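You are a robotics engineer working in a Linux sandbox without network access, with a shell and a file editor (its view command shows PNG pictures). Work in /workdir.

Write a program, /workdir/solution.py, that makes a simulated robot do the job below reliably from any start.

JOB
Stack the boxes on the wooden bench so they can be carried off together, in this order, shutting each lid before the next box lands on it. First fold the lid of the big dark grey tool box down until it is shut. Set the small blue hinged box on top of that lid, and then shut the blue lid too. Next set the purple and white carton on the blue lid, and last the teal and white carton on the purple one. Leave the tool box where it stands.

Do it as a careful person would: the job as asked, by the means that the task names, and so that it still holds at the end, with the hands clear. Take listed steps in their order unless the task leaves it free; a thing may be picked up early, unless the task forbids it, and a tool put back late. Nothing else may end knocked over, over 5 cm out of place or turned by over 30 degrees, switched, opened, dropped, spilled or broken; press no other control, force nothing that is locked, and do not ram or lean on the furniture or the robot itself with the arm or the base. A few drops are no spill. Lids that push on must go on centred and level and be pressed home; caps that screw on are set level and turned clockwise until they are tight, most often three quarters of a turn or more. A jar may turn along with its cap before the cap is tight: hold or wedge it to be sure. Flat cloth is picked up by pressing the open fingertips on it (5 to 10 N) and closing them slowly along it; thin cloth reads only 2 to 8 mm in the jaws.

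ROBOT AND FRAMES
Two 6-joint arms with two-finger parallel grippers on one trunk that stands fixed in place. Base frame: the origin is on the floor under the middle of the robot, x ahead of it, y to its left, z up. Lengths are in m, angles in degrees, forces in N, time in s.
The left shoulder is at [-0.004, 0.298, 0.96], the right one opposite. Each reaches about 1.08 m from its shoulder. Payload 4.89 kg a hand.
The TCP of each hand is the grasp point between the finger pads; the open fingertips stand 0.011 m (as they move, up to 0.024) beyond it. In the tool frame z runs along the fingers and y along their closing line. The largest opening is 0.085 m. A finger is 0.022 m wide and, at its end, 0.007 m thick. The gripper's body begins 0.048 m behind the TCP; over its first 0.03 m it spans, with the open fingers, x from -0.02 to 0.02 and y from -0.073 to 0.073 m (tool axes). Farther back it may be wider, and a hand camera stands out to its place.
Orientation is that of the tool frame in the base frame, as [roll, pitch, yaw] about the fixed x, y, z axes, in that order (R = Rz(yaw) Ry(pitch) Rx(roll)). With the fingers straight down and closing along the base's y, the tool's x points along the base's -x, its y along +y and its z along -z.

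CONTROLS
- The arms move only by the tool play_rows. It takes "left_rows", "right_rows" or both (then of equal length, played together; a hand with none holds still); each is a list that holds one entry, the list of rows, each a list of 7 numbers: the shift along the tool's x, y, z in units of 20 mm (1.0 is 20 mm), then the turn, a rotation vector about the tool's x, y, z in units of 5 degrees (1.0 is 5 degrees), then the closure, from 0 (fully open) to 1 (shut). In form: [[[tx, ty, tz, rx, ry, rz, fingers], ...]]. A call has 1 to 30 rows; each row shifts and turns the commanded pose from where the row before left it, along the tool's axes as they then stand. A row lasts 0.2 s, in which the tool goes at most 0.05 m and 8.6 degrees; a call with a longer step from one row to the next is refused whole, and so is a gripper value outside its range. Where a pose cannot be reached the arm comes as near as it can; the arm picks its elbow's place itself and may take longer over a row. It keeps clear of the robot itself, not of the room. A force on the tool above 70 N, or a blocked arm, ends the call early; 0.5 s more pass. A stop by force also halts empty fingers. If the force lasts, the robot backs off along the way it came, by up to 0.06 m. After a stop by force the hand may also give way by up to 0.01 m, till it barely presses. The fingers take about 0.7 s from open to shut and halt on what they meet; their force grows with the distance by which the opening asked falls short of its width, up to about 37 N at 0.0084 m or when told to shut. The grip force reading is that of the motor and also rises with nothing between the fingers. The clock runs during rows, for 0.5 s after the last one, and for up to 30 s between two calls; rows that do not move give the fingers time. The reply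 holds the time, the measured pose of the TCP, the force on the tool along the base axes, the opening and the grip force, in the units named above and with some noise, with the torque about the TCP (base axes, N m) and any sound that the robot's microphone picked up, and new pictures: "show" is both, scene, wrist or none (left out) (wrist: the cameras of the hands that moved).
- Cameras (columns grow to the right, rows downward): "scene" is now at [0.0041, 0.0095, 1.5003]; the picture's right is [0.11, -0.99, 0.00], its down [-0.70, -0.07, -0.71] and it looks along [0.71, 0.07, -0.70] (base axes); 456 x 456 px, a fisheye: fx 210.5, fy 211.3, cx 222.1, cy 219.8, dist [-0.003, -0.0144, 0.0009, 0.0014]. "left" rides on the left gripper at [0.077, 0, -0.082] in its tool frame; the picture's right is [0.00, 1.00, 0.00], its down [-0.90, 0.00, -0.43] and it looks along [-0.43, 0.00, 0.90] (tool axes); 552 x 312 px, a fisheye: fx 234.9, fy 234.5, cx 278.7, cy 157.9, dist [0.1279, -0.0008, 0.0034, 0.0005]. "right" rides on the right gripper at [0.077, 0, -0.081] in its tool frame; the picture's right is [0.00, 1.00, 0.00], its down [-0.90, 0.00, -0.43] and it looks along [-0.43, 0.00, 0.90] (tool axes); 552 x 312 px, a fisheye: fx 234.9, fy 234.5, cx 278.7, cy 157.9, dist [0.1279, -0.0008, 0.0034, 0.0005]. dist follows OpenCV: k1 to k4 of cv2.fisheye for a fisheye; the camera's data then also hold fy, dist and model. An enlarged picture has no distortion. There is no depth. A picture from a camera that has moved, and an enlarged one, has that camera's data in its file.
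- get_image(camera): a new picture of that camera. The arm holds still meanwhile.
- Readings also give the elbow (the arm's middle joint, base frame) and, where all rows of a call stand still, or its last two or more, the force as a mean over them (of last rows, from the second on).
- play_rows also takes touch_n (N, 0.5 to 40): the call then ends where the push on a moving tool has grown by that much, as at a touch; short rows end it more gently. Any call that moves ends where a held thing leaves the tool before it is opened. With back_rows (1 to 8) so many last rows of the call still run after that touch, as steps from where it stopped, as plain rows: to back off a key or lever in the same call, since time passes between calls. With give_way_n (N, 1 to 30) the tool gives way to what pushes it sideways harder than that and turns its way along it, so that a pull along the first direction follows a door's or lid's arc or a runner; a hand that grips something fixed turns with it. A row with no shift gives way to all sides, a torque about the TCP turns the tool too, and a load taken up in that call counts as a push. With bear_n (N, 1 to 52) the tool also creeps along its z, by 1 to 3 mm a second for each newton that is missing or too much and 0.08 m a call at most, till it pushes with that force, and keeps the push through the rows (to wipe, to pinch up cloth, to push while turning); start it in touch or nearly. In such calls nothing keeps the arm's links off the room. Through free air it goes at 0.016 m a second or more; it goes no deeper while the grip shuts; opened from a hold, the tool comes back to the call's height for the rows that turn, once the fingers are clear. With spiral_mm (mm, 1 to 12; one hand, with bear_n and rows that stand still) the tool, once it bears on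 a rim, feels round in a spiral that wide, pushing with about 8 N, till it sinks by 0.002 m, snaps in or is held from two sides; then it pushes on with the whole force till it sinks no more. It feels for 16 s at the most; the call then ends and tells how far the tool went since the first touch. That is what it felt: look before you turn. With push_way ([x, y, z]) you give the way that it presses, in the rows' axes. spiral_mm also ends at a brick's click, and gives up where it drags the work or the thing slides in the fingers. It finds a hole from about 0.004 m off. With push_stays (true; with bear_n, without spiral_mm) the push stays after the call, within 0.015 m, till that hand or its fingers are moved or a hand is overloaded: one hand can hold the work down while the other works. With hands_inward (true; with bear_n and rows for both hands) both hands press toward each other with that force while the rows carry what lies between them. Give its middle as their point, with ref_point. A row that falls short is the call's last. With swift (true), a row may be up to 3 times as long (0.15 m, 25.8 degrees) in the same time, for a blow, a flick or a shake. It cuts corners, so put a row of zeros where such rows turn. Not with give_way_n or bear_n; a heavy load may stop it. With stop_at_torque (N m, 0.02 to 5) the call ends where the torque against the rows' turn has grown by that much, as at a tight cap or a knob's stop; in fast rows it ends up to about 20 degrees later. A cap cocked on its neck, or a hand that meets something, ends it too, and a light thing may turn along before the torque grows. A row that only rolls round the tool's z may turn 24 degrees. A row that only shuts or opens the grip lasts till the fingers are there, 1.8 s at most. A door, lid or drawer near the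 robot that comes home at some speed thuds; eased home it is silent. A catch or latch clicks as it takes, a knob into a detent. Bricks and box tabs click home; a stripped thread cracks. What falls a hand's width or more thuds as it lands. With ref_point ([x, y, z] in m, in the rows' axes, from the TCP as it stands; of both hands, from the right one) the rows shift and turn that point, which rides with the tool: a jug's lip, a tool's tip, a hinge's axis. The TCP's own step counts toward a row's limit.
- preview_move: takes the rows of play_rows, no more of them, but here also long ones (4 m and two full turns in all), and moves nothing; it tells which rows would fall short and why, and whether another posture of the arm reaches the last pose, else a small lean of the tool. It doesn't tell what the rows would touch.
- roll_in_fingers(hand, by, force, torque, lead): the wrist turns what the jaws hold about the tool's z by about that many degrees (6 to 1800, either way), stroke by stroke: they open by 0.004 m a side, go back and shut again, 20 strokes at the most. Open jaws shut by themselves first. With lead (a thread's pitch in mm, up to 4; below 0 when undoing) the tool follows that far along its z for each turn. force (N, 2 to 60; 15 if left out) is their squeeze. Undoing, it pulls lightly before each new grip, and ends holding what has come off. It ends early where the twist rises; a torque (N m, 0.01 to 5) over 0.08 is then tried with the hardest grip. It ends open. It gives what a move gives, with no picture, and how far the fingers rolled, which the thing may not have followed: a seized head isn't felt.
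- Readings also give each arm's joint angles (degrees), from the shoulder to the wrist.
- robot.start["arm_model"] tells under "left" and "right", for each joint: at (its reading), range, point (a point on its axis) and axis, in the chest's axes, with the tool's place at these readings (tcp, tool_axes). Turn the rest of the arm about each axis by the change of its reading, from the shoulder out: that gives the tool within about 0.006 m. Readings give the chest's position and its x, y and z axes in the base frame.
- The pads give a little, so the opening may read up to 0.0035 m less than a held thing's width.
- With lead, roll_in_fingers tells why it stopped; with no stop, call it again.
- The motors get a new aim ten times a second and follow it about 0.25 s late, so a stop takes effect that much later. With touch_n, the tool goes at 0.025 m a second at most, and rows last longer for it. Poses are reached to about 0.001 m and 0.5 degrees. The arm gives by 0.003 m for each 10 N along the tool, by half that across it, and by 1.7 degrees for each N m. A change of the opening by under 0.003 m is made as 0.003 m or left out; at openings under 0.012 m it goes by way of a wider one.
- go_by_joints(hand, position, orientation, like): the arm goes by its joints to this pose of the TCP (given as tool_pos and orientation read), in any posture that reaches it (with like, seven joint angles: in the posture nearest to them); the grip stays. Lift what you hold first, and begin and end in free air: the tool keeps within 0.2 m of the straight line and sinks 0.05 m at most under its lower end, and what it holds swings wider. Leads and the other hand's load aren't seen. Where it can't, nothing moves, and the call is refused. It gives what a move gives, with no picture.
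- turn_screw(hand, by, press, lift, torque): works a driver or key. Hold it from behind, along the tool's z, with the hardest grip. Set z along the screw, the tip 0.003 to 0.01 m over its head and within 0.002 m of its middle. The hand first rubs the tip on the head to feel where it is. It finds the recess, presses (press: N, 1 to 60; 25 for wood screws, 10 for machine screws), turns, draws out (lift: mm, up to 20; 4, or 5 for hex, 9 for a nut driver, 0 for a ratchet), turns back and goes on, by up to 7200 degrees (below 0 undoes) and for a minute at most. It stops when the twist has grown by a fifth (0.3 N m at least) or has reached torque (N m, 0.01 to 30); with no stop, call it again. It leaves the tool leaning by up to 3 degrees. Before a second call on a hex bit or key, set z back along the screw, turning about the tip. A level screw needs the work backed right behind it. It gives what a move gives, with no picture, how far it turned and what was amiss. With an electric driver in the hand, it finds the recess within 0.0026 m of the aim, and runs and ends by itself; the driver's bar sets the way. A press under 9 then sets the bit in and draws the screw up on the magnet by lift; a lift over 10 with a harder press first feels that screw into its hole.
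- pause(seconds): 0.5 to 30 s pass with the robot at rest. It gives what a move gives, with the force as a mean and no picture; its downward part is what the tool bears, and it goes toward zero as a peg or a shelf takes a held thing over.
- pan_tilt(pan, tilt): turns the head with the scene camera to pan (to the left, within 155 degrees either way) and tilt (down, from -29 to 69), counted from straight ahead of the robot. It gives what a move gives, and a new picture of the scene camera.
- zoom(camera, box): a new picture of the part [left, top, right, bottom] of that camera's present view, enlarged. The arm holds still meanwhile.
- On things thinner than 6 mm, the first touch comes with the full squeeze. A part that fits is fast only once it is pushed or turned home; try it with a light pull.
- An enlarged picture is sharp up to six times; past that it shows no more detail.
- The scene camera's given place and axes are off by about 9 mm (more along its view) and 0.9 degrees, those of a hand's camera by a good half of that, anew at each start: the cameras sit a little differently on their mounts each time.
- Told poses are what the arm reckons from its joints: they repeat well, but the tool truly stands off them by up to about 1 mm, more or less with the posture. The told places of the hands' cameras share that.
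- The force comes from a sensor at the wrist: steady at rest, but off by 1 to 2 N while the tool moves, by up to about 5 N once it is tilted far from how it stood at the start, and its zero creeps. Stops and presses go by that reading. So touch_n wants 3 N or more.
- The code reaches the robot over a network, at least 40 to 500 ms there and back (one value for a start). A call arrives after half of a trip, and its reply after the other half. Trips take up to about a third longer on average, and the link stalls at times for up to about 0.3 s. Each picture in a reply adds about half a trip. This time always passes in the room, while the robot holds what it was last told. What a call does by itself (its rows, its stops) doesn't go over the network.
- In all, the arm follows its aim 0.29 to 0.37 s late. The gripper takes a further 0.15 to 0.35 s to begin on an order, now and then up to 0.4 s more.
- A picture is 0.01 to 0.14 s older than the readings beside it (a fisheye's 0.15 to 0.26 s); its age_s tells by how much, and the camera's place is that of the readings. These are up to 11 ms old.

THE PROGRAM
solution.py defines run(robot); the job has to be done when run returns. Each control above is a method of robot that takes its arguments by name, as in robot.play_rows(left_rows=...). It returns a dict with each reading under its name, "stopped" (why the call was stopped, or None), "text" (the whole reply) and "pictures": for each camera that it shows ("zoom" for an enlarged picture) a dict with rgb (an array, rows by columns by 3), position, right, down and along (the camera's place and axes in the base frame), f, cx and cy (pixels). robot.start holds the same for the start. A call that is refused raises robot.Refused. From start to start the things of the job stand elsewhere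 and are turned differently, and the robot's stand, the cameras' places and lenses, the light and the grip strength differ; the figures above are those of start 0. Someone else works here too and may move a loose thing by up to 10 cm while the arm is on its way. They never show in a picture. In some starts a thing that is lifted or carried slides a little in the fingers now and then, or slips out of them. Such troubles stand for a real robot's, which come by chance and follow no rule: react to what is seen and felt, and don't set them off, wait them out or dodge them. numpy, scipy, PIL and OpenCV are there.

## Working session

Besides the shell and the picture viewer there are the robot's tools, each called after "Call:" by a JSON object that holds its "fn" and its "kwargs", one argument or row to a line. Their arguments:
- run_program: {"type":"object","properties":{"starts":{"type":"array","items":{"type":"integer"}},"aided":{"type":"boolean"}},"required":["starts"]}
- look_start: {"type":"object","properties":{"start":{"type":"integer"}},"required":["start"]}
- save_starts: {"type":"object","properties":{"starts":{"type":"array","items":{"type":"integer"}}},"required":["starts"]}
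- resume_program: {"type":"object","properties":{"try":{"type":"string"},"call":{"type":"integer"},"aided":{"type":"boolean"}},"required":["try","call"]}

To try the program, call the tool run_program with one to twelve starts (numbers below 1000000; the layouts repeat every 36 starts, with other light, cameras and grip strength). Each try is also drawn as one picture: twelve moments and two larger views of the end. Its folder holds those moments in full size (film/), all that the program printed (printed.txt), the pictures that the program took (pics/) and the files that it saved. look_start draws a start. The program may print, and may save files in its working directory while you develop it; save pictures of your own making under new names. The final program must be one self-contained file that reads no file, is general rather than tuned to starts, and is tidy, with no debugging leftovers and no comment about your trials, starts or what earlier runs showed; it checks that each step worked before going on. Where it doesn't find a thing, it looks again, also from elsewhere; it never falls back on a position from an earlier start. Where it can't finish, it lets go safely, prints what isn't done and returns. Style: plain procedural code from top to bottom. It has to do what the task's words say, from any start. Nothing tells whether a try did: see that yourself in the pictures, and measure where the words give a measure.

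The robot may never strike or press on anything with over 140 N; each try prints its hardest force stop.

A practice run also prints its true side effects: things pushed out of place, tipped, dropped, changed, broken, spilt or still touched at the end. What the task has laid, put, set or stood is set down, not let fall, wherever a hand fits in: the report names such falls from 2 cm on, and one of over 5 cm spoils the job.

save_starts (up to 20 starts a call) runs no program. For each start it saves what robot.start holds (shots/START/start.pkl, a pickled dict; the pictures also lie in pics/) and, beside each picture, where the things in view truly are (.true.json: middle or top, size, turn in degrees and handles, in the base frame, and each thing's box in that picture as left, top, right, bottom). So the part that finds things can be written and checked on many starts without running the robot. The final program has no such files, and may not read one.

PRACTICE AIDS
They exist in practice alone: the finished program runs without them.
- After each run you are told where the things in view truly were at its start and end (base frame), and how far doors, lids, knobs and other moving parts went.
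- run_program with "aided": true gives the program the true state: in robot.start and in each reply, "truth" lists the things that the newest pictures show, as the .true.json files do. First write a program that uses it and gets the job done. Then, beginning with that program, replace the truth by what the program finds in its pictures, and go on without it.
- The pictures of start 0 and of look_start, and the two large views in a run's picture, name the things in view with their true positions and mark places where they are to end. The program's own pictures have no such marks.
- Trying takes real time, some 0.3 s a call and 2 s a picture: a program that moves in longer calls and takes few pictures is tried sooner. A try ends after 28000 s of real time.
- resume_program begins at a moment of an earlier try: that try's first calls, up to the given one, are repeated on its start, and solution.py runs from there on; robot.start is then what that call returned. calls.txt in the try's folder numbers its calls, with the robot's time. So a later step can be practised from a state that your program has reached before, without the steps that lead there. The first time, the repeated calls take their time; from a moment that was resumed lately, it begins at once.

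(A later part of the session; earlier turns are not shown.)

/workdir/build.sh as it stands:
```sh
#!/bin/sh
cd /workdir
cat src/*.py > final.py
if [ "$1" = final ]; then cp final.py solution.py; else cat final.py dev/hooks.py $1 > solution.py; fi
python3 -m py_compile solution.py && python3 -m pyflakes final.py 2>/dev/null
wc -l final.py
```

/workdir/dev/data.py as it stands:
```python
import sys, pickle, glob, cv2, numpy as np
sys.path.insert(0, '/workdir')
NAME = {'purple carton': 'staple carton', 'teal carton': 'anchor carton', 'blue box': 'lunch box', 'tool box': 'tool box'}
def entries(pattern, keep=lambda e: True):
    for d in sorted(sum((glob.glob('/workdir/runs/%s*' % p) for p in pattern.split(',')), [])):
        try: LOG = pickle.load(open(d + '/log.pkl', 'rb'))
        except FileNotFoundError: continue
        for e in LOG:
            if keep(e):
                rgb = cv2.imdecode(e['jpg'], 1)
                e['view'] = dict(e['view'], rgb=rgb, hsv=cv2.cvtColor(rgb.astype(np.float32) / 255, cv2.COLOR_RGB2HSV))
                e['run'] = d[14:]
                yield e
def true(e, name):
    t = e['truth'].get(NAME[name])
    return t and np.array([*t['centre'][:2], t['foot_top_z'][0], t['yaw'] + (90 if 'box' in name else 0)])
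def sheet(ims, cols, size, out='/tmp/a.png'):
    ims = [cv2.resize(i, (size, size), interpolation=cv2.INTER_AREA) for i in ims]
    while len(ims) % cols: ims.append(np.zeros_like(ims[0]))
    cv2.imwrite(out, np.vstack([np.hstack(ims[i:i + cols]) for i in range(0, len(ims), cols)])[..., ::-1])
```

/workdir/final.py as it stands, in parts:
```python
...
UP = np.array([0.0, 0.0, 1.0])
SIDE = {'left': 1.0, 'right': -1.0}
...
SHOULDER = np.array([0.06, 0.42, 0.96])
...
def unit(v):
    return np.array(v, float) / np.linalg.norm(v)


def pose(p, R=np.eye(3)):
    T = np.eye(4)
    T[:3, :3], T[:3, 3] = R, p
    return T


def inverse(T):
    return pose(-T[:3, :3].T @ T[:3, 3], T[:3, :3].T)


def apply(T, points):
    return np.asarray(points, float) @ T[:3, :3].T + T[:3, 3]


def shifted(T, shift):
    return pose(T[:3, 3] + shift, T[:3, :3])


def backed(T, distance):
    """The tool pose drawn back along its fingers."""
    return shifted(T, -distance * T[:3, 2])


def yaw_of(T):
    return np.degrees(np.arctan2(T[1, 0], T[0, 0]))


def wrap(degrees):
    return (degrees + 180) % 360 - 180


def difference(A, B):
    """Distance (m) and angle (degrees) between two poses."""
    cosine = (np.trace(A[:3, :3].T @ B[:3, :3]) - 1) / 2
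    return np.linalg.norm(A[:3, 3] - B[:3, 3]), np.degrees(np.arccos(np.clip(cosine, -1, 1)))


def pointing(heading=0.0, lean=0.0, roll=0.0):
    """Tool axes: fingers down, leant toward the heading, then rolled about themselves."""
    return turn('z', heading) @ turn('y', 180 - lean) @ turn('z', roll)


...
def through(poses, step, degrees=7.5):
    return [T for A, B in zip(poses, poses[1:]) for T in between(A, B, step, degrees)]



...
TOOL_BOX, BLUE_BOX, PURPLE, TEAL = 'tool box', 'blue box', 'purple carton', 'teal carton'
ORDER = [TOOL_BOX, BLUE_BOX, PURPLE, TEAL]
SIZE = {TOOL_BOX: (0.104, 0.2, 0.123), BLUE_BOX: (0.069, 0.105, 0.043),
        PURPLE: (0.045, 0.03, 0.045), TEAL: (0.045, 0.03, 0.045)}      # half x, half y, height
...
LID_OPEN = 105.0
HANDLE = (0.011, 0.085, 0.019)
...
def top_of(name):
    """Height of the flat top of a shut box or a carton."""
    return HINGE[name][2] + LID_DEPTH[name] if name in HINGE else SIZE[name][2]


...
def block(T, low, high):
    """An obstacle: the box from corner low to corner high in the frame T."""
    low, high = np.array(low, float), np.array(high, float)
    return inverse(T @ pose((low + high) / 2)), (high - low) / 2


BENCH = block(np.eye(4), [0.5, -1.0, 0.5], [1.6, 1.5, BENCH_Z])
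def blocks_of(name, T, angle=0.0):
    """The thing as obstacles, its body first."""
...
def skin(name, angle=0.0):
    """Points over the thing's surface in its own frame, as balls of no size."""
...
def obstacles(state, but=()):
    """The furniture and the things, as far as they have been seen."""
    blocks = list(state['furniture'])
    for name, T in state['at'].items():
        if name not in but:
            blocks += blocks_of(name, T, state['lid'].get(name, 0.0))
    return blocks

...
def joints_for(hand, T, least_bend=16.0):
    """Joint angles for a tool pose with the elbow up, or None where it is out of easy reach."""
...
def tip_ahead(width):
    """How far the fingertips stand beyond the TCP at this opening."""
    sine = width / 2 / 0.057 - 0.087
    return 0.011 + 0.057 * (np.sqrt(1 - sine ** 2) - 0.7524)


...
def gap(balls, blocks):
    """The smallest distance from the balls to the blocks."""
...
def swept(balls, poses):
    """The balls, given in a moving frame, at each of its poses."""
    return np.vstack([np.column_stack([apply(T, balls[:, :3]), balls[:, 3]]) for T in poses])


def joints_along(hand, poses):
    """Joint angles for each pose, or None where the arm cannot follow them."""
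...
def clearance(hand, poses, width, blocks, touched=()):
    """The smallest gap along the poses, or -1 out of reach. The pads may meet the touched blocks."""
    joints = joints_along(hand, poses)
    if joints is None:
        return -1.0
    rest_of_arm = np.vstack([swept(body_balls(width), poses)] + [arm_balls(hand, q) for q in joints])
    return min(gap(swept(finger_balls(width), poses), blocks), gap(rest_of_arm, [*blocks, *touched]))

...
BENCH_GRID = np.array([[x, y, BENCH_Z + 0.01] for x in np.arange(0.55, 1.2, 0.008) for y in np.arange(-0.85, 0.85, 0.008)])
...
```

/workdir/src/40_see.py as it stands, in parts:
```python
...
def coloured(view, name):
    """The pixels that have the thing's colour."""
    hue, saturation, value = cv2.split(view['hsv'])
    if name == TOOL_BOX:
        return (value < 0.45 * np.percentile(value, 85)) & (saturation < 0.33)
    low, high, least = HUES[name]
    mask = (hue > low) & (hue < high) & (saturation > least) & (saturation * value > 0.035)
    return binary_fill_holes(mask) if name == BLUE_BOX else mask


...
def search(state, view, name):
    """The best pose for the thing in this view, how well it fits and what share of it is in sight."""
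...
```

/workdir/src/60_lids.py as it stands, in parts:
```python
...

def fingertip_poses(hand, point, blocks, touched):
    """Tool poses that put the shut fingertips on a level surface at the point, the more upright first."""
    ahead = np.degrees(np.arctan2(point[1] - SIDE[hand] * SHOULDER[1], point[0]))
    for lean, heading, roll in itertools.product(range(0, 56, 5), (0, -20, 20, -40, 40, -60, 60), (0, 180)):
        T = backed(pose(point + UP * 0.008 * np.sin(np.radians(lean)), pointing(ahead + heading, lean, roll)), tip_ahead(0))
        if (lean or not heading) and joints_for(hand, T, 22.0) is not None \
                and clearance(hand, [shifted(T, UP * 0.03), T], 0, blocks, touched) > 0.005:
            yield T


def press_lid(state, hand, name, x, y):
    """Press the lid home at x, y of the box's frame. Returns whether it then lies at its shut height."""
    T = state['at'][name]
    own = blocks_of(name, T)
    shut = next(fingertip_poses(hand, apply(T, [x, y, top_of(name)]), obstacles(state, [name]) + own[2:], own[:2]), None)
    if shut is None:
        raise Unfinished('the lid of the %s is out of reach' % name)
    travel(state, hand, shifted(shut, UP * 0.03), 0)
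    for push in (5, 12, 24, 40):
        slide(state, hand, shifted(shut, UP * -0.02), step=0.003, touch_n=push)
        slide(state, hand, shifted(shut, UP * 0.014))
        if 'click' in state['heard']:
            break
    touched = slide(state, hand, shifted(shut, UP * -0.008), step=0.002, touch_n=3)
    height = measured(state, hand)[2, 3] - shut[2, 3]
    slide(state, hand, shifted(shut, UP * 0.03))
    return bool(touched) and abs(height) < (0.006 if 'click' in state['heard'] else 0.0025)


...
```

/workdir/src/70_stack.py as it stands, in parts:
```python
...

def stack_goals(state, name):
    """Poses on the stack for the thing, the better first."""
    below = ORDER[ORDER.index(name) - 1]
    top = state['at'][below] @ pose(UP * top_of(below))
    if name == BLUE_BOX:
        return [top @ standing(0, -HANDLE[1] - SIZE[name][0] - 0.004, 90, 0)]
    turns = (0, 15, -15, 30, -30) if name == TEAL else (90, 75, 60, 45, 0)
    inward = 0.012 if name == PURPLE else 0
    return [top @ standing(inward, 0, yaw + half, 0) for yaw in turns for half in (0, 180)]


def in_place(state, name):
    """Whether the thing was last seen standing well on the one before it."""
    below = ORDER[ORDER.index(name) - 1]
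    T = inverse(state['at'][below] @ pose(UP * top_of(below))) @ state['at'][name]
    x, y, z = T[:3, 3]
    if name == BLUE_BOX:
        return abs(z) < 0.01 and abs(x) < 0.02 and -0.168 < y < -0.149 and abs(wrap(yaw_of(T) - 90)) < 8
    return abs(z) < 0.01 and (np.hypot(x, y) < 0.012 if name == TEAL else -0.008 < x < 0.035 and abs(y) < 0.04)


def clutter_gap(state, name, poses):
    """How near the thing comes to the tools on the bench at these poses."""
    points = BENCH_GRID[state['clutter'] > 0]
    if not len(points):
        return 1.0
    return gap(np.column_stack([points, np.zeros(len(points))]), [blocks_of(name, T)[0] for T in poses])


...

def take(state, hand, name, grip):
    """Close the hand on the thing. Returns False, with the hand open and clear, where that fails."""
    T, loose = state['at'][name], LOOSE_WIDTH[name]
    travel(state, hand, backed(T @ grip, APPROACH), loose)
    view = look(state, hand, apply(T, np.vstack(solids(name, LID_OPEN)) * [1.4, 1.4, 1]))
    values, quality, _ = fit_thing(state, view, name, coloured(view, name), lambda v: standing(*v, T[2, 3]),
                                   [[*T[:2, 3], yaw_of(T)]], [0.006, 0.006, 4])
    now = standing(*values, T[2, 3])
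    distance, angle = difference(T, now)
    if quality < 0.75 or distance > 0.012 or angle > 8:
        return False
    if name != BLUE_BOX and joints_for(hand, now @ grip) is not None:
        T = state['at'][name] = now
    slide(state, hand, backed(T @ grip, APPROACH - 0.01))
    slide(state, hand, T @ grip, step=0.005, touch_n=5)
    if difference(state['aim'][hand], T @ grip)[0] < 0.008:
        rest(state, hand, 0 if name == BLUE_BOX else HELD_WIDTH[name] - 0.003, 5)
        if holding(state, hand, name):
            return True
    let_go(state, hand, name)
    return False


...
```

View /tmp/a.png

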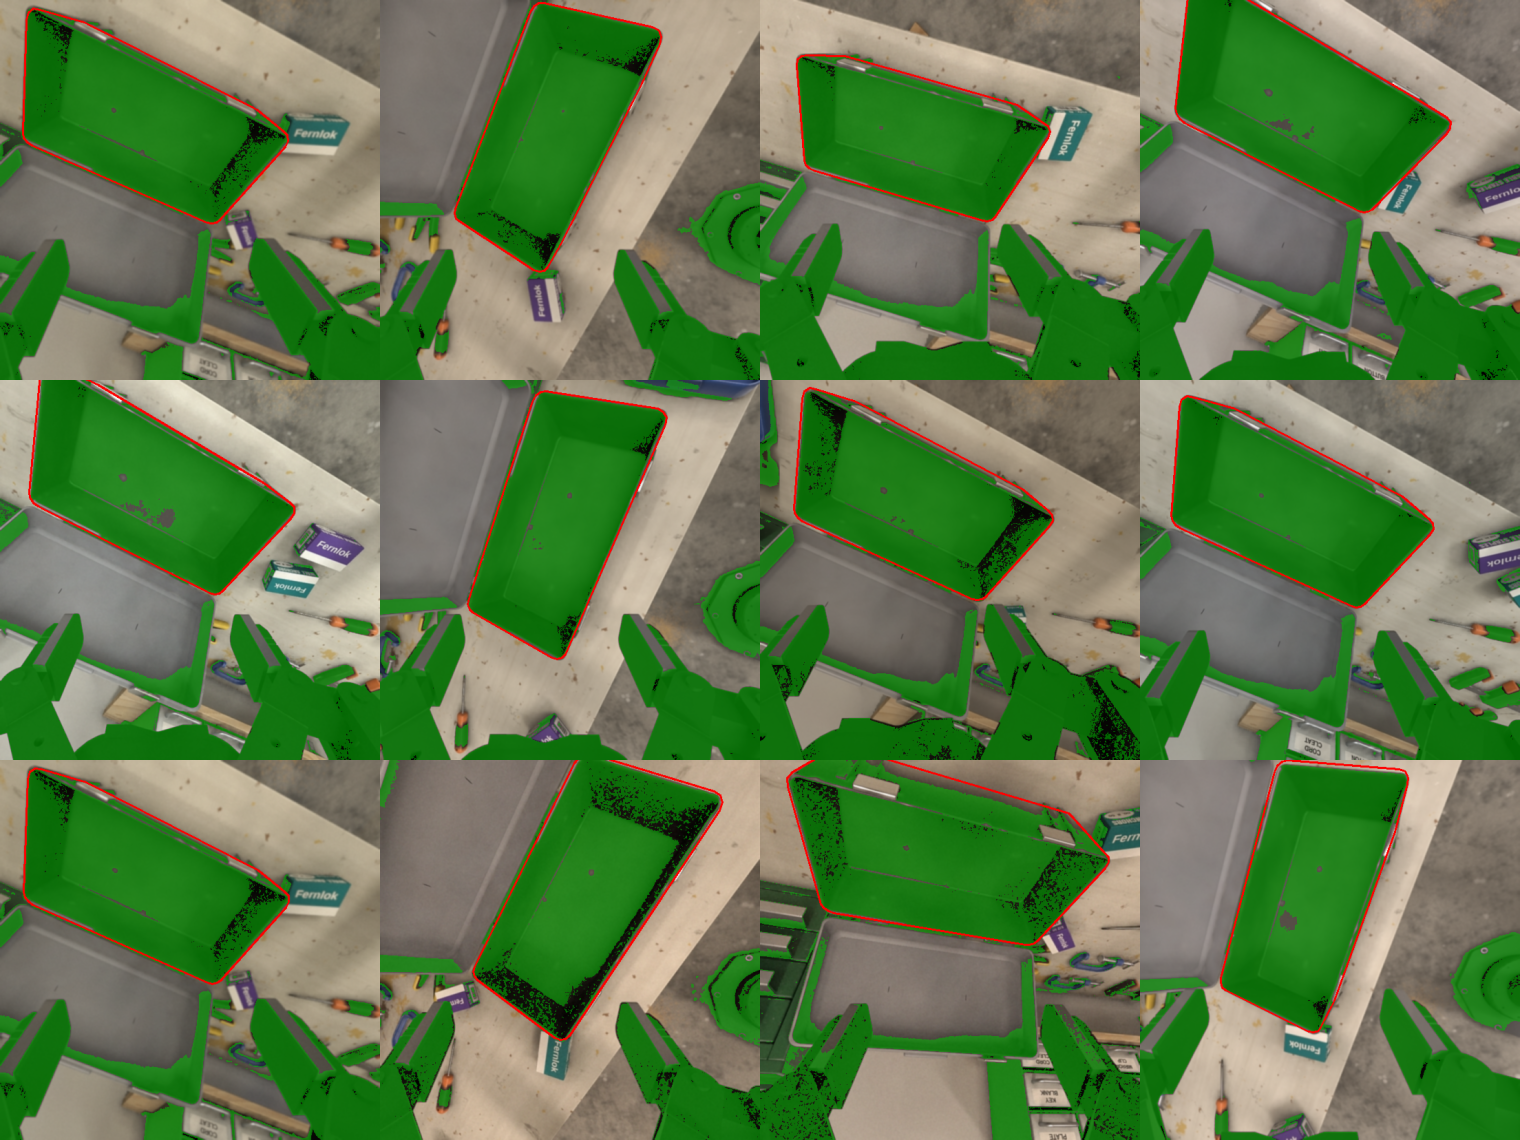

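```bash
cd /workdir; python3 - <<'E'
p='src/40_see.py'; s=open(p).read()
s=s.replace("& (saturation < 0.33)","& ((saturation < 0.33) | (saturation * value < 0.04))")
s=s.replace("""    mask = (hue > low) & (hue < high) & (saturation > least) & (saturation * value > 0.035)
    return binary_fill_holes(mask) if name == BLUE_BOX else mask
""","""    return binary_fill_holes((hue > low) & (hue < high) & (saturation > least) & (saturation * value > 0.035))
""")
open(p,'w').write(s)
E
./build.sh; cat > /tmp/t.py <<'E'
import sys; sys.path.insert(0,'/workdir/dev')
from data import *; import final as F
last={}
for e in entries('015,017,018', lambda e: e['by'] in('inspect','head_views') and e['n']<20):
    if e['by']=='head_views':
        last.setdefault(e['run'],e); continue
    t=true(e,F.TOOL_BOX); out=e['run']
    for x in (last[e['run']],e):
        s={'at':{},'lid':x['lid']}
        T,q,seen=F.search(s,x['view'],F.TOOL_BOX)
        out+=' | %5.1f %5.1f %4.1f q%.2f s%.2f'%(*((T[:2,3]-t[:2])*1000),F.yaw_of(T)-t[3],q,seen)
    print(out, np.round(e['view']['eye'][:3,3]-[t[0],t[1],1.023],2))
E
python3 /tmp/t.py
```

```text
1183 final.py
015_start0 | -16.0  12.2  0.8 q0.86 s1.00 |   4.1  -1.3  0.1 q0.92 s1.00 [-0.16  0.01  0.34]
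015_start1 |   8.9   4.4 -1.6 q0.89 s1.00 |   3.5   0.8  0.5 q0.95 s1.00 [-0.14  0.01  0.35]
015_start3 | -31.9  -1.6 -0.2 q0.87 s1.00 |   3.6  -1.4 -1.3 q0.91 s1.00 [-0.18  0.03  0.35]
015_start4 |  28.5   2.2 -0.1 q0.92 s1.00 |  -0.3  -1.1 -0.5 q0.94 s0.78 [-0.13  0.    0.35]
015_start5 |  17.4  19.7 -0.4 q0.91 s1.00 |   3.2   3.0  0.0 q0.92 s0.88 [-0.15  0.02  0.35]
015_start6 |  25.2 -10.7 -2.5 q0.90 s1.00 |   3.2   1.2  0.4 q0.96 s1.00 [-0.12  0.01  0.36]
015_start7 |  -3.4  -2.7 -0.8 q0.88 s1.00 |   6.8   2.4  0.2 q0.92 s1.00 [-0.16  0.01  0.35]
015_start8 |  -7.1   0.3 -0.3 q0.92 s1.00 |   5.8   1.0 -0.1 q0.92 s1.00 [-0.17  0.    0.34]
017_start0 | -16.0  12.4  0.8 q0.86 s1.00 |   4.4  -1.9  0.2 q0.93 s1.00 [-0.16  0.01  0.34]
017_start3 | -32.0  -1.4 -0.5 q0.87 s1.00 |   3.6  -1.4 -1.3 q0.91 s1.00 [-0.18  0.02  0.35]
017_start36 |  62.8  24.3 -0.2 q0.84 s1.00 |   4.9   3.8  0.4 q0.96 s0.91 [-0.08  0.02  0.35]
017_start36 |  62.8  24.3 -0.2 q0.84 s1.00 |   9.7   0.9  0.2 q0.88 s0.94 [-0.23 -0.06  0.28]
017_start39 |   2.6  -9.2 -0.5 q0.90 s1.00 |   2.5   5.1 -0.1 q0.93 s1.00 [-0.15  0.02  0.34]
017_start72 |   2.2  10.3 -0.8 q0.87 s1.00 |   3.2   1.2  0.3 q0.92 s1.00 [-0.16  0.01  0.35]
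018_start0 | -16.0  12.7  0.8 q0.86 s1.00 |   4.5  -2.0  0.2 q0.92 s1.00 [-0.16  0.01  0.34]
018_start36 |  63.0  20.8 -0.2 q0.84 s1.00 |   4.8   3.6  0.2 q0.96 s0.91 [-0.08  0.02  0.35]
018_start36 |  63.0  20.8 -0.2 q0.84 s1.00 |   9.6   0.7  0.3 q0.87 s0.94 [-0.23 -0.06  0.28]
018_start39 |   2.8  -9.7 -0.4 q0.90 s1.00 |   3.0   5.2 -0.1 q0.93 s1.00 [-0.15  0.02  0.34]
018_start72 |   2.5  10.2 -1.0 q0.87 s1.00 |   3.2   1.6  0.2 q0.92 s1.00 [-0.16  0.02  0.35]
```

```bash
cd /workdir; cat > src/50_plan.py <<'E'


# ---------------------------------------------------------------- planning a carry

HELD_WIDTH = {BLUE_BOX: 0.003, PURPLE: 0.06, TEAL: 0.06}
LOOSE_WIDTH = {BLUE_BOX: 0.035, PURPLE: 0.08, TEAL: 0.08}
SAG = {BLUE_BOX: 0.028, PURPLE: 0.005, TEAL: 0.005}      # how far a held thing may hang under its level
APPROACH = 0.055


def grips(name):
    """Tool poses in the thing's frame, the more upright first: across a carton, or on a wall of the blue box."""
    x, y, z = SIZE[name]
    if name == BLUE_BOX:
        spots = [([0.002 - x, 0, z - 0.014], 90), ([0.02, y - 0.002, z - 0.014], 0), ([0.02, 0.002 - y, z - 0.014], 0)]
    else:
        spots = [([0, 0, z - 0.016], 0)]
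    return [backed(pose(middle, pointing(heading, lean, roll)), tip_ahead(HELD_WIDTH[name]) - 0.013)
            for lean in sorted(range(-50, 51, 5), key=abs) for middle, heading in spots for roll in (0, 180)]


def grip_fits(hand, name, T, grip, blocks):
    """Whether the open hand can come to this grip on the thing at T, and leave it."""
    tool = T @ grip
    if joints_for(hand, tool, 22.0) is None:
        return False
    own = blocks_of(name, T, LID_OPEN)
    body = block(T, [-SIZE[name][0], -SIZE[name][1], 0], np.array(SIZE[name]) - [0, 0, 0.008 * (name == BLUE_BOX)])
    way = [backed(tool, d) for d in (APPROACH, APPROACH / 2, 0)]
    return (clearance(hand, way, LOOSE_WIDTH[name], blocks + own[1:]) > 0.005
            and clearance(hand, way[2:], HELD_WIDTH[name], [], [body]) > 0.001)


def carry_path(hand, name, start, goal, grip, blocks):
    """Level poses of the held thing from just above start to just above goal, or None."""
    load = skin(name, LID_OPEN)
    load = np.vstack([load, load - [0, 0, SAG[name], 0]])
    a, b = (np.append(T[:3, 3] + UP * (0.028 + SAG[name]), yaw_of(T)) for T in (start, goal))
    ends = [standing(x, y, yaw, z) for x, y, z, yaw in (a, b)]
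    room = min(0.02, gap(swept(load, ends), blocks) - 0.003)
    arm_room = min(0.02, *(clearance(hand, [T @ grip], HELD_WIDTH[name], blocks) - 0.003 for T in ends))
    if min(room, arm_room) < 0:
        return None
    rolls = [joints_for(hand, T @ grip)[5] for T in ends]
    b[3] = a[3] + min((wrap(b[3] - a[3]) + k for k in (0, 360, -360)),
                      key=lambda turned: abs(rolls[1] - rolls[0] - SIDE[hand] * turned))
    shoulder = SHOULDER[:2] * [1, SIDE[hand]]
    chance = np.random.default_rng(0)
    for attempt in range(80):
        draw, corners = min(1.0, attempt / 40), [a]
        for share in (0.15, 0.85):
            via = a + (b - a) * np.clip(share + draw * chance.normal(0, 0.3, 4), 0, 1)
            via[:2] += unit(shoulder - via[:2]) * draw * chance.uniform(0, 0.12) + draw * chance.normal(0, 0.03, 2)
            via[2] = max(a[2], b[2]) + 0.015 - draw * chance.uniform(0, 0.15) * (share < 0.5) * (b[2] > a[2] + 0.05)
            corners.append(via)
        values = [a]
        for p, q in zip(corners, corners[1:] + [b]):
            n = int(max(np.linalg.norm(q[:3] - p[:3]) / 0.025, abs(q[3] - p[3]) / 6)) + 1
            values += [p + (q - p) * k / n for k in range(1, n + 1)]
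        path = [standing(x, y, yaw, z) for x, y, z, yaw in values]
        tools = [T @ grip for T in path]
        if (joints_along(hand, tools) and gap(swept(load, path), blocks) >= room
                and clearance(hand, tools, HELD_WIDTH[name], blocks) >= arm_room):
            return path
    return None


def plan_carry(hand, name, start, goals, blocks, suits=lambda goal: True):
    """The first suitable goal that some grip serves, with that grip and the way there, or None."""
    usable = [grip for grip in grips(name) if grip_fits(hand, name, start, grip, blocks)]
    for goal in goals if usable else ():
        serving = [grip for grip in usable if grip_fits(hand, name, goal, grip, blocks)]
        for grip in serving if serving and suits(goal) else ():
            path = carry_path(hand, name, start, goal, grip, blocks)
            if path:
                return goal, grip, path
    return None


def stack_goals(state, name):
    """Poses on the stack for the thing, the better first. The blue box goes flat beside the lid's handle."""
    below = ORDER[ORDER.index(name) - 1]
    top = state['at'][below] @ pose(UP * top_of(below))
    if name == BLUE_BOX:
        return [top @ standing(0, -HANDLE[1] - SIZE[name][0] - 0.004, 90, 0)]
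    turns = (0, -15, 15, -30, 30) if name == TEAL else (75, 60, 90, 45, 0)
    inward = 0.012 if name == PURPLE else 0
    return [top @ standing(inward, 0, yaw + half, 0) for yaw in turns for half in (0, 180)]


def clutter_gap(state, name, poses):
    """How near the thing comes to the tools on the bench at these poses."""
    points = BENCH_GRID[state['clutter'] > 0]
    if not len(points):
        return 1.0
    return gap(np.column_stack([points, np.zeros(len(points))]), [blocks_of(name, T)[0] for T in poses])


def bench_spots(state, hand, name, yaws):
    """Free poses on the bench on this hand's side of the tool box, the nearer first."""
    things, load = obstacles(state, [name])[1:], skin(name, LID_OPEN)
    places = [apply(state['at'][TOOL_BOX], [x, SIDE[hand] * y, 0])
              for x in np.arange(-0.04, 0.18, 0.035) for y in np.arange(0.28, 0.54, 0.035)]
    for x, y, _ in sorted(places, key=lambda p: np.linalg.norm(p - state['at'][name][:3, 3])):
        for T in (standing(x, y, yaw) for yaw in yaws):
            if gap(swept(load, [T]), things) > 0.04 and clutter_gap(state, name, [T]) > 0.03:
                yield T


def lid_spots(state, name, yaws):
    """Poses for a carton before the handle of the tool box, where one hand can leave it for the other."""
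    box, others = state['at'][TOOL_BOX], obstacles(state, [name, TOOL_BOX])
    places = [apply(box, [-0.064, y, top_of(TOOL_BOX)]) for y in np.arange(0, 0.13, 0.03)]
    for x, y, z in sorted(places, key=lambda p: abs(p[1] - 0.02)):
        for T in (standing(x, y, yaw, z) for yaw in yaws):
            load = swept(skin(name), [T])
            if gap(load, blocks_of(TOOL_BOX, box)[2:]) > 0.006 and gap(load, others) > 0.03:
                yield T


def around(T, distance):
    """The pose, and poses as far off it as a thing may come to stand."""
    return [T] + [standing(T[0, 3] + distance, T[1, 3], yaw_of(T) + 1000 * k * distance, T[2, 3]) for k in (1, -1)]


def plan_move(state, name):
    """The hand, goal, grip and path of the next carry: to the stack, or else to a place that leads there."""
    T, blocks, goals = state['at'][name], obstacles(state, [name]), stack_goals(state, name)
    hands = sorted(SIDE, key=lambda hand: -SIDE[hand] * (T[1, 3] - 0.08))
    able = [hand for hand in hands if any(grip_fits(hand, name, goal, grip, blocks) for goal in goals for grip in grips(name))]
    for hand in able:
        plan = plan_carry(hand, name, T, goals, blocks)
        if plan:
            return (hand, *plan)
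    yaws = sorted(range(0, 360, 20), key=lambda yaw: abs(wrap(yaw - yaw_of(T))))
    stops = [(hand, bench_spots(state, hand, name, yaws)) for hand in able if hand == hands[0]]
    if name != BLUE_BOX:
        stops += [(hand, lid_spots(state, name, yaws)) for hand in reversed(able)]
    for second, spots in stops:
        plan = plan_carry(hands[0], name, T, spots, blocks,
                          lambda spot: all(plan_carry(second, name, near, goals, blocks) for near in around(spot, 0.004)))
        if plan:
            return (hands[0], *plan)
    return None


def plan_drag(state, hand, name):
    """Tool poses that draw a carton by its top to where it can be gripped, and its pose there, or None."""
    T, load, blocks = state['at'][name], skin(name), obstacles(state, [name])
    touches = list(fingertip_poses(hand, apply(T, UP * top_of(name)), blocks, blocks_of(name, T)))
    room = min(0.02, gap(swept(load, [T]), blocks[1:]) - 0.002), min(0.015, clutter_gap(state, name, [T]) - 0.004)
    for goal in bench_spots(state, hand, name, [yaw_of(T)]):
        shift = goal[:3, 3] - T[:3, 3]
        if np.linalg.norm(shift) < 0.03 or not all(any(grip_fits(hand, name, near, grip, blocks) for grip in grips(name)[:30])
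                                                   for near in around(goal, 0.012)):
            continue
        for via in (shift * k for k in ([0.5, 0.5, 0], [0.2, 0.6, 0], [0, 0.6, 0], [0, 1, 0], [0.6, 0, 0], [1, 0, 0])):
            path = [T] + through([T, shifted(T, via), goal], 0.008)
            if gap(swept(load, path), blocks[1:]) < room[0] or clutter_gap(state, name, path) < room[1]:
                continue
            for touch in touches:
                tools = [step @ inverse(T) @ touch for step in path]
                if clearance(hand, tools[::2], 0, blocks) > 0.005:
                    return tools, goal
    return None
E
cat > dev/p2.py <<'E'
import json,time,sys
sys.path.insert(0,'/workdir'); from final import *
lay=json.load(open('dev/layouts.json'))
def make(k):
    l=lay[str(k)]; c=l['chest']
    return {'at':{n:standing(*l[n]) for n in SIZE},'lid':{TOOL_BOX:0,BLUE_BOX:105},'clutter':np.zeros(len(BENCH_GRID),np.uint8),
      'furniture':[BENCH,block(np.eye(4),[c-0.025,-0.9,0],[1.6,-0.06,1.27]),block(np.eye(4),[c+0.09,-0.06,1.08],[1.6,1.5,1.45])]}
def solve(s,n):
    out=[]
    for i in range(4):
        p=plan_move(s,n)
        if p:
            h,goal,g,path=p; s['at'][n]=goal; lean=round(np.degrees(np.arccos(-g[2,2])))
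            top=any(difference(goal,x)[0]<1e-6 for x in stack_goals(s,n))
            out.append('%s%d%s'%(h[0].upper(),lean,'' if top else 'b' if goal[2,3]<0.95 else 'L'))
            if top: return ' '.join(out)
        else:
            d=plan_drag(s,'left' if s['at'][n][1,3]>0 else 'right',n) if n!=BLUE_BOX else None
            if not d: break
            out.append('d%d'%(1000*difference(d[1],s['at'][n])[0])); s['at'][n]=d[1]
    s['at'][n]=stack_goals(s,n)[0]
    return ' '.join(out+['FAIL'])
if __name__=='__main__':
  for k in map(int,sys.argv[1:]) if sys.argv[1:] else range(36):
    s=make(k); out='%2d'%k; t0=time.time()
    for n in ORDER[1:]:
        out+=' | %-14s'%solve(s,n); s['lid'][BLUE_BOX]=0
    print(out,'%.0fs'%(time.time()-t0),flush=True)
E
python3 - <<'E'
p='/workdir/src/70_stack.py'; s=open(p).read()
s=s[:s.index('def stack_goals')]+s[s.index('def in_place'):s.index('def clutter_gap')]+s[s.index('def take'):]
open(p,'w').write(s)
E
./build.sh; python3 dev/p2.py
```

```text
1230 final.py
 0 | R0             | L15b L30       | L35            0s
 1 | R0             | L35            | d108 L15L R35  1s
 2 | R0             | L25            | L30            0s
 3 | R0             | L35            | d35 L0L R15    1s
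 4 | R0             | L20            | d47 L25        0s
 5 | R0             | L20            | L25            0s
 6 | R0             | L5L R15        | d97 L15L R20   42s
 7 | R0             | L20            | L25            0s
 8 | R0             | L30            | L35            0s
 9 | R0             | L25            | L15b L35       0s
10 | R0             | L25            | d42 L35        0s
11 | R0             | L35            | L0b L35        1s
12 | R0             | L35            | L0L R15        45s
13 | R0             | L35            | d54 L5L R25    34s
14 | R0             | L25            | L30            0s
15 | R0             | d147 L25       | L30            0s
16 | R0b R10        | L30            | L35            1s
17 | R0             | L15            | L20            0s
18 | R0             | L20            | L25            0s
19 | R0             | L15            | L20            0s
20 | R0             | d54 L0b L35    | FAIL           1s
21 | FAIL           | L30            | d61 L35        76s
22 | R0b R0         | L20            | L25            1s
23 | R0             | L30            | L35            0s
24 | R0             | L25            | L30            0s
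25 | R0             | L20            | L25            0s
26 | R0             | L25            | L30            0s
27 | FAIL           | L30            | FAIL           24s
28 | R0             | L20            | d141 L30       0s
29 | R0             | L30            | d147 L35       0s
30 | FAIL           | L20            | L25            80s
31 | R0             | L10            | L15            0s
32 | R0             | L25            | L30            0s
33 | R0             | L25            | L35            0s
34 | R0             | L15            | d43 L20        0s
35 | R0             | L30            | L35            0s
```

```bash
cd /workdir; python3 - <<'E'
p='/workdir/src/50_plan.py'; s=open(p).read()
s=s.replace("APPROACH = 0.055\n","APPROACH, LIFT = 0.055, 0.028\n")
s=s.replace("    if joints_for(hand, tool, 22.0) is None:\n        return False\n    own","    if joints_for(hand, tool, 22.0) is None or joints_for(hand, shifted(tool, UP * (LIFT + SAG[name])), 19.0) is None:\n        return False\n    own")
s=s.replace("UP * (0.028 + SAG[name])","UP * (LIFT + SAG[name])")
s=s.replace("    if min(room, arm_room) < 0:\n        return None\n","")
open(p,'w').write(s)
E
./build.sh; python3 dev/p2.py 6 12 13 16 20 21 22 27 30
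```

```text
1228 final.py
 6 | R0             | L5L R15        | d97 L15L R20   2s
12 | R0             | L35            | L0L R15        1s
13 | R0             | L35            | d54 L5L R30    1s
16 | R0b R10        | L30            | L35            1s
20 | R0             | d54 L0b L35    | FAIL           1s
21 | R0             | L30            | d61 L35        0s
22 | R0b R0         | L20            | L25            1s
27 | R0             | L30            | FAIL           1s
30 | R0             | L20            | L30            0s
```

```bash
cd /workdir; cat > /tmp/t.py <<'E'
import sys; sys.path.insert(0,'/workdir/dev'); from p2 import *
for k in (1,6,20,27,29):
    s=make(k)
    for n in (BLUE_BOX,PURPLE): s['at'][n]=stack_goals(s,n)[0]; s['lid'][BLUE_BOX]=0
    T=s['at'][TEAL]; blocks=obstacles(s,[TEAL]); own=blocks_of(TEAL,T); hand='left'
    for off in (0,0.015,0.025):
        d=T[:3,0]*np.sign(T[1,0])*off
        point=apply(T,UP*0.045)+d; res=[]
        for lean,heading,roll in itertools.product(range(20,76,5),range(-110,1,10),(0,180,90,-90)):
            P=backed(pose(point+UP*0.008*np.sin(np.radians(lean)),pointing(heading,lean,roll)),tip_ahead(0))
            q=joints_for(hand,P,8)
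            if q is not None:
                c=clearance(hand,[shifted(P,UP*0.03),P],0,blocks,own)
                if c>0.003: res.append((lean,heading,roll,round(c*1000),round(q[2])))
        print(k,off,len(res),sorted(res,key=lambda r:-min(r[3],15)-min(r[4],25))[:4], 'least lean',res[:1])
E
python3 /tmp/t.py
```

```text
1 0 38 [(45, -60, 90, 18, 40), (50, -60, 90, 15, 44), (55, -70, 0, 16, 35), (55, -70, 180, 16, 35)] least lean [(35, -60, 90, 10, 29)]
1 0.015 38 [(45, -60, 90, 18, 40), (50, -60, 90, 15, 44), (55, -70, 0, 16, 35), (55, -70, 180, 16, 35)] least lean [(35, -60, 90, 10, 29)]
1 0.025 38 [(45, -60, 90, 18, 40), (50, -60, 90, 15, 44), (55, -70, 0, 16, 35), (55, -70, 180, 16, 35)] least lean [(35, -60, 90, 10, 29)]
6 0 73 [(35, -70, 90, 15, 25), (35, -60, 90, 17, 37), (40, -70, 0, 15, 32), (40, -70, 180, 15, 32)] least lean [(30, -60, 90, 13, 30)]
6 0.015 90 [(30, -70, 90, 21, 27), (35, -70, 90, 24, 33), (35, -60, 90, 18, 43), (40, -70, 0, 15, 38)] least lean [(25, -60, 90, 6, 29)]
6 0.025 100 [(30, -70, 90, 20, 32), (35, -70, 90, 21, 37), (35, -60, 90, 16, 46), (40, -80, 0, 23, 28)] least lean [(25, -70, 90, 14, 25)]
20 0 18 [(50, -70, 90, 14, 42), (55, -70, 90, 12, 45), (60, -80, 0, 12, 31), (60, -80, 180, 12, 31)] least lean [(35, -70, 90, 5, 27)]
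20 0.015 26 [(50, -70, 90, 17, 45), (45, -70, 90, 14, 42), (55, -70, 90, 14, 48), (55, -80, -90, 13, 33)] least lean [(35, -70, 90, 4, 33)]
20 0.025 36 [(45, -70, 90, 17, 44), (50, -80, -90, 18, 33), (50, -70, 90, 18, 48), (55, -80, 0, 16, 36)] least lean [(35, -70, 90, 6, 36)]
27 0 11 [(55, -60, 90, 11, 45), (50, -60, 90, 8, 41), (60, -70, 90, 8, 34), (60, -60, 90, 8, 47)] least lean [(50, -60, 90, 8, 41)]
27 0.015 18 [(55, -60, 90, 16, 48), (50, -60, 90, 14, 45), (60, -60, 90, 14, 50), (60, -70, 0, 13, 38)] least lean [(40, -60, 90, 3, 36)]
27 0.025 28 [(50, -60, 90, 20, 47), (55, -60, 90, 22, 49), (60, -70, 0, 16, 40), (60, -70, 180, 17, 40)] least lean [(35, -60, 90, 3, 33)]
29 0 32 [(20, -60, 90, 18, 29), (25, -70, 90, 21, 28), (30, -70, 90, 18, 35), (35, -70, 90, 17, 40)] least lean [(20, -60, 90, 18, 29)]
29 0.015 60 [(20, -60, 90, 20, 29), (25, -70, 90, 19, 28), (25, -60, 90, 15, 37), (30, -70, 90, 22, 35)] least lean [(20, -60, 0, 5, 29)]
29 0.025 82 [(20, -60, 90, 22, 29), (20, -50, 90, 15, 34), (25, -70, 90, 17, 28), (25, -60, 90, 19, 36)] least lean [(20, -60, 0, 6, 29)]
```

```bash
cd /workdir; python3 - <<'E'
p='/workdir/src/60_lids.py'; s=open(p).read()
old=s[s.index("def fingertip_poses"):s.index("def press_lid")]
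s=s.replace(old,''); open(p,'w').write(s)
new='''def fingertip_poses(hand, point, blocks, touched):
    """Tool poses that put the shut fingertips on a level surface at the point, the more upright first."""
    ahead = np.degrees(np.arctan2(point[1] - SIDE[hand] * SHOULDER[1], point[0]))
    for lean, heading, roll in itertools.product(range(0, 66, 5), sorted(range(-70, 71, 10), key=abs), (0, 180, 90, -90)):
        T = backed(pose(point + UP * 0.008 * np.sin(np.radians(lean)), pointing(ahead + heading, lean, roll)), tip_ahead(0))
        if (lean or not heading) and joints_for(hand, T, 24.0) is not None \\
                and clearance(hand, [shifted(T, UP * 0.03), T], 0, blocks, touched) > 0.01:
            yield T


'''
p='/workdir/src/50_plan.py'; s=open(p).read()
s=s.replace("def plan_drag",new+"def plan_drag")
s=s.replace("""    touches = list(fingertip_poses(hand, apply(T, UP * top_of(name)), blocks, blocks_of(name, T)))
""","""    touches = [touch for x in (0, 0.02, -0.02) for touch in itertools.islice(
        fingertip_poses(hand, apply(T, [x, 0, top_of(name)]), blocks, blocks_of(name, T)), 30)]
""")
s=s.replace("if clearance(hand, tools[::2], 0, blocks) > 0.005:","if clearance(hand, tools[::2], 0, blocks) > 0.008:")
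open(p,'w').write(s)
E
./build.sh; python3 dev/p2.py 1 3 4 6 10 13 15 20 21 27 28 29 34
```

```text
1229 final.py
 1 | R0             | L35            | d108 L20L R35  1s
 3 | R0             | L35            | d35 L0L R15    1s
 4 | R0             | L20            | d47 L25        0s
 6 | R0             | L5L R15        | d97 L15L R20   2s
10 | R0             | L30            | d42 L35        0s
13 | R0             | L35            | d54 L5L R30    1s
15 | R0             | d147 L25       | L30            0s
20 | R0             | d54 L0b L35    | d134 L20L R25  2s
21 | R0             | L30            | d61 L35        0s
27 | R0             | L30            | d175 L35       1s
28 | R0             | L0b L25        | d141 L30       1s
29 | R0             | L30            | d147 L35       1s
34 | R0             | L15            | d43 L20        0s
```

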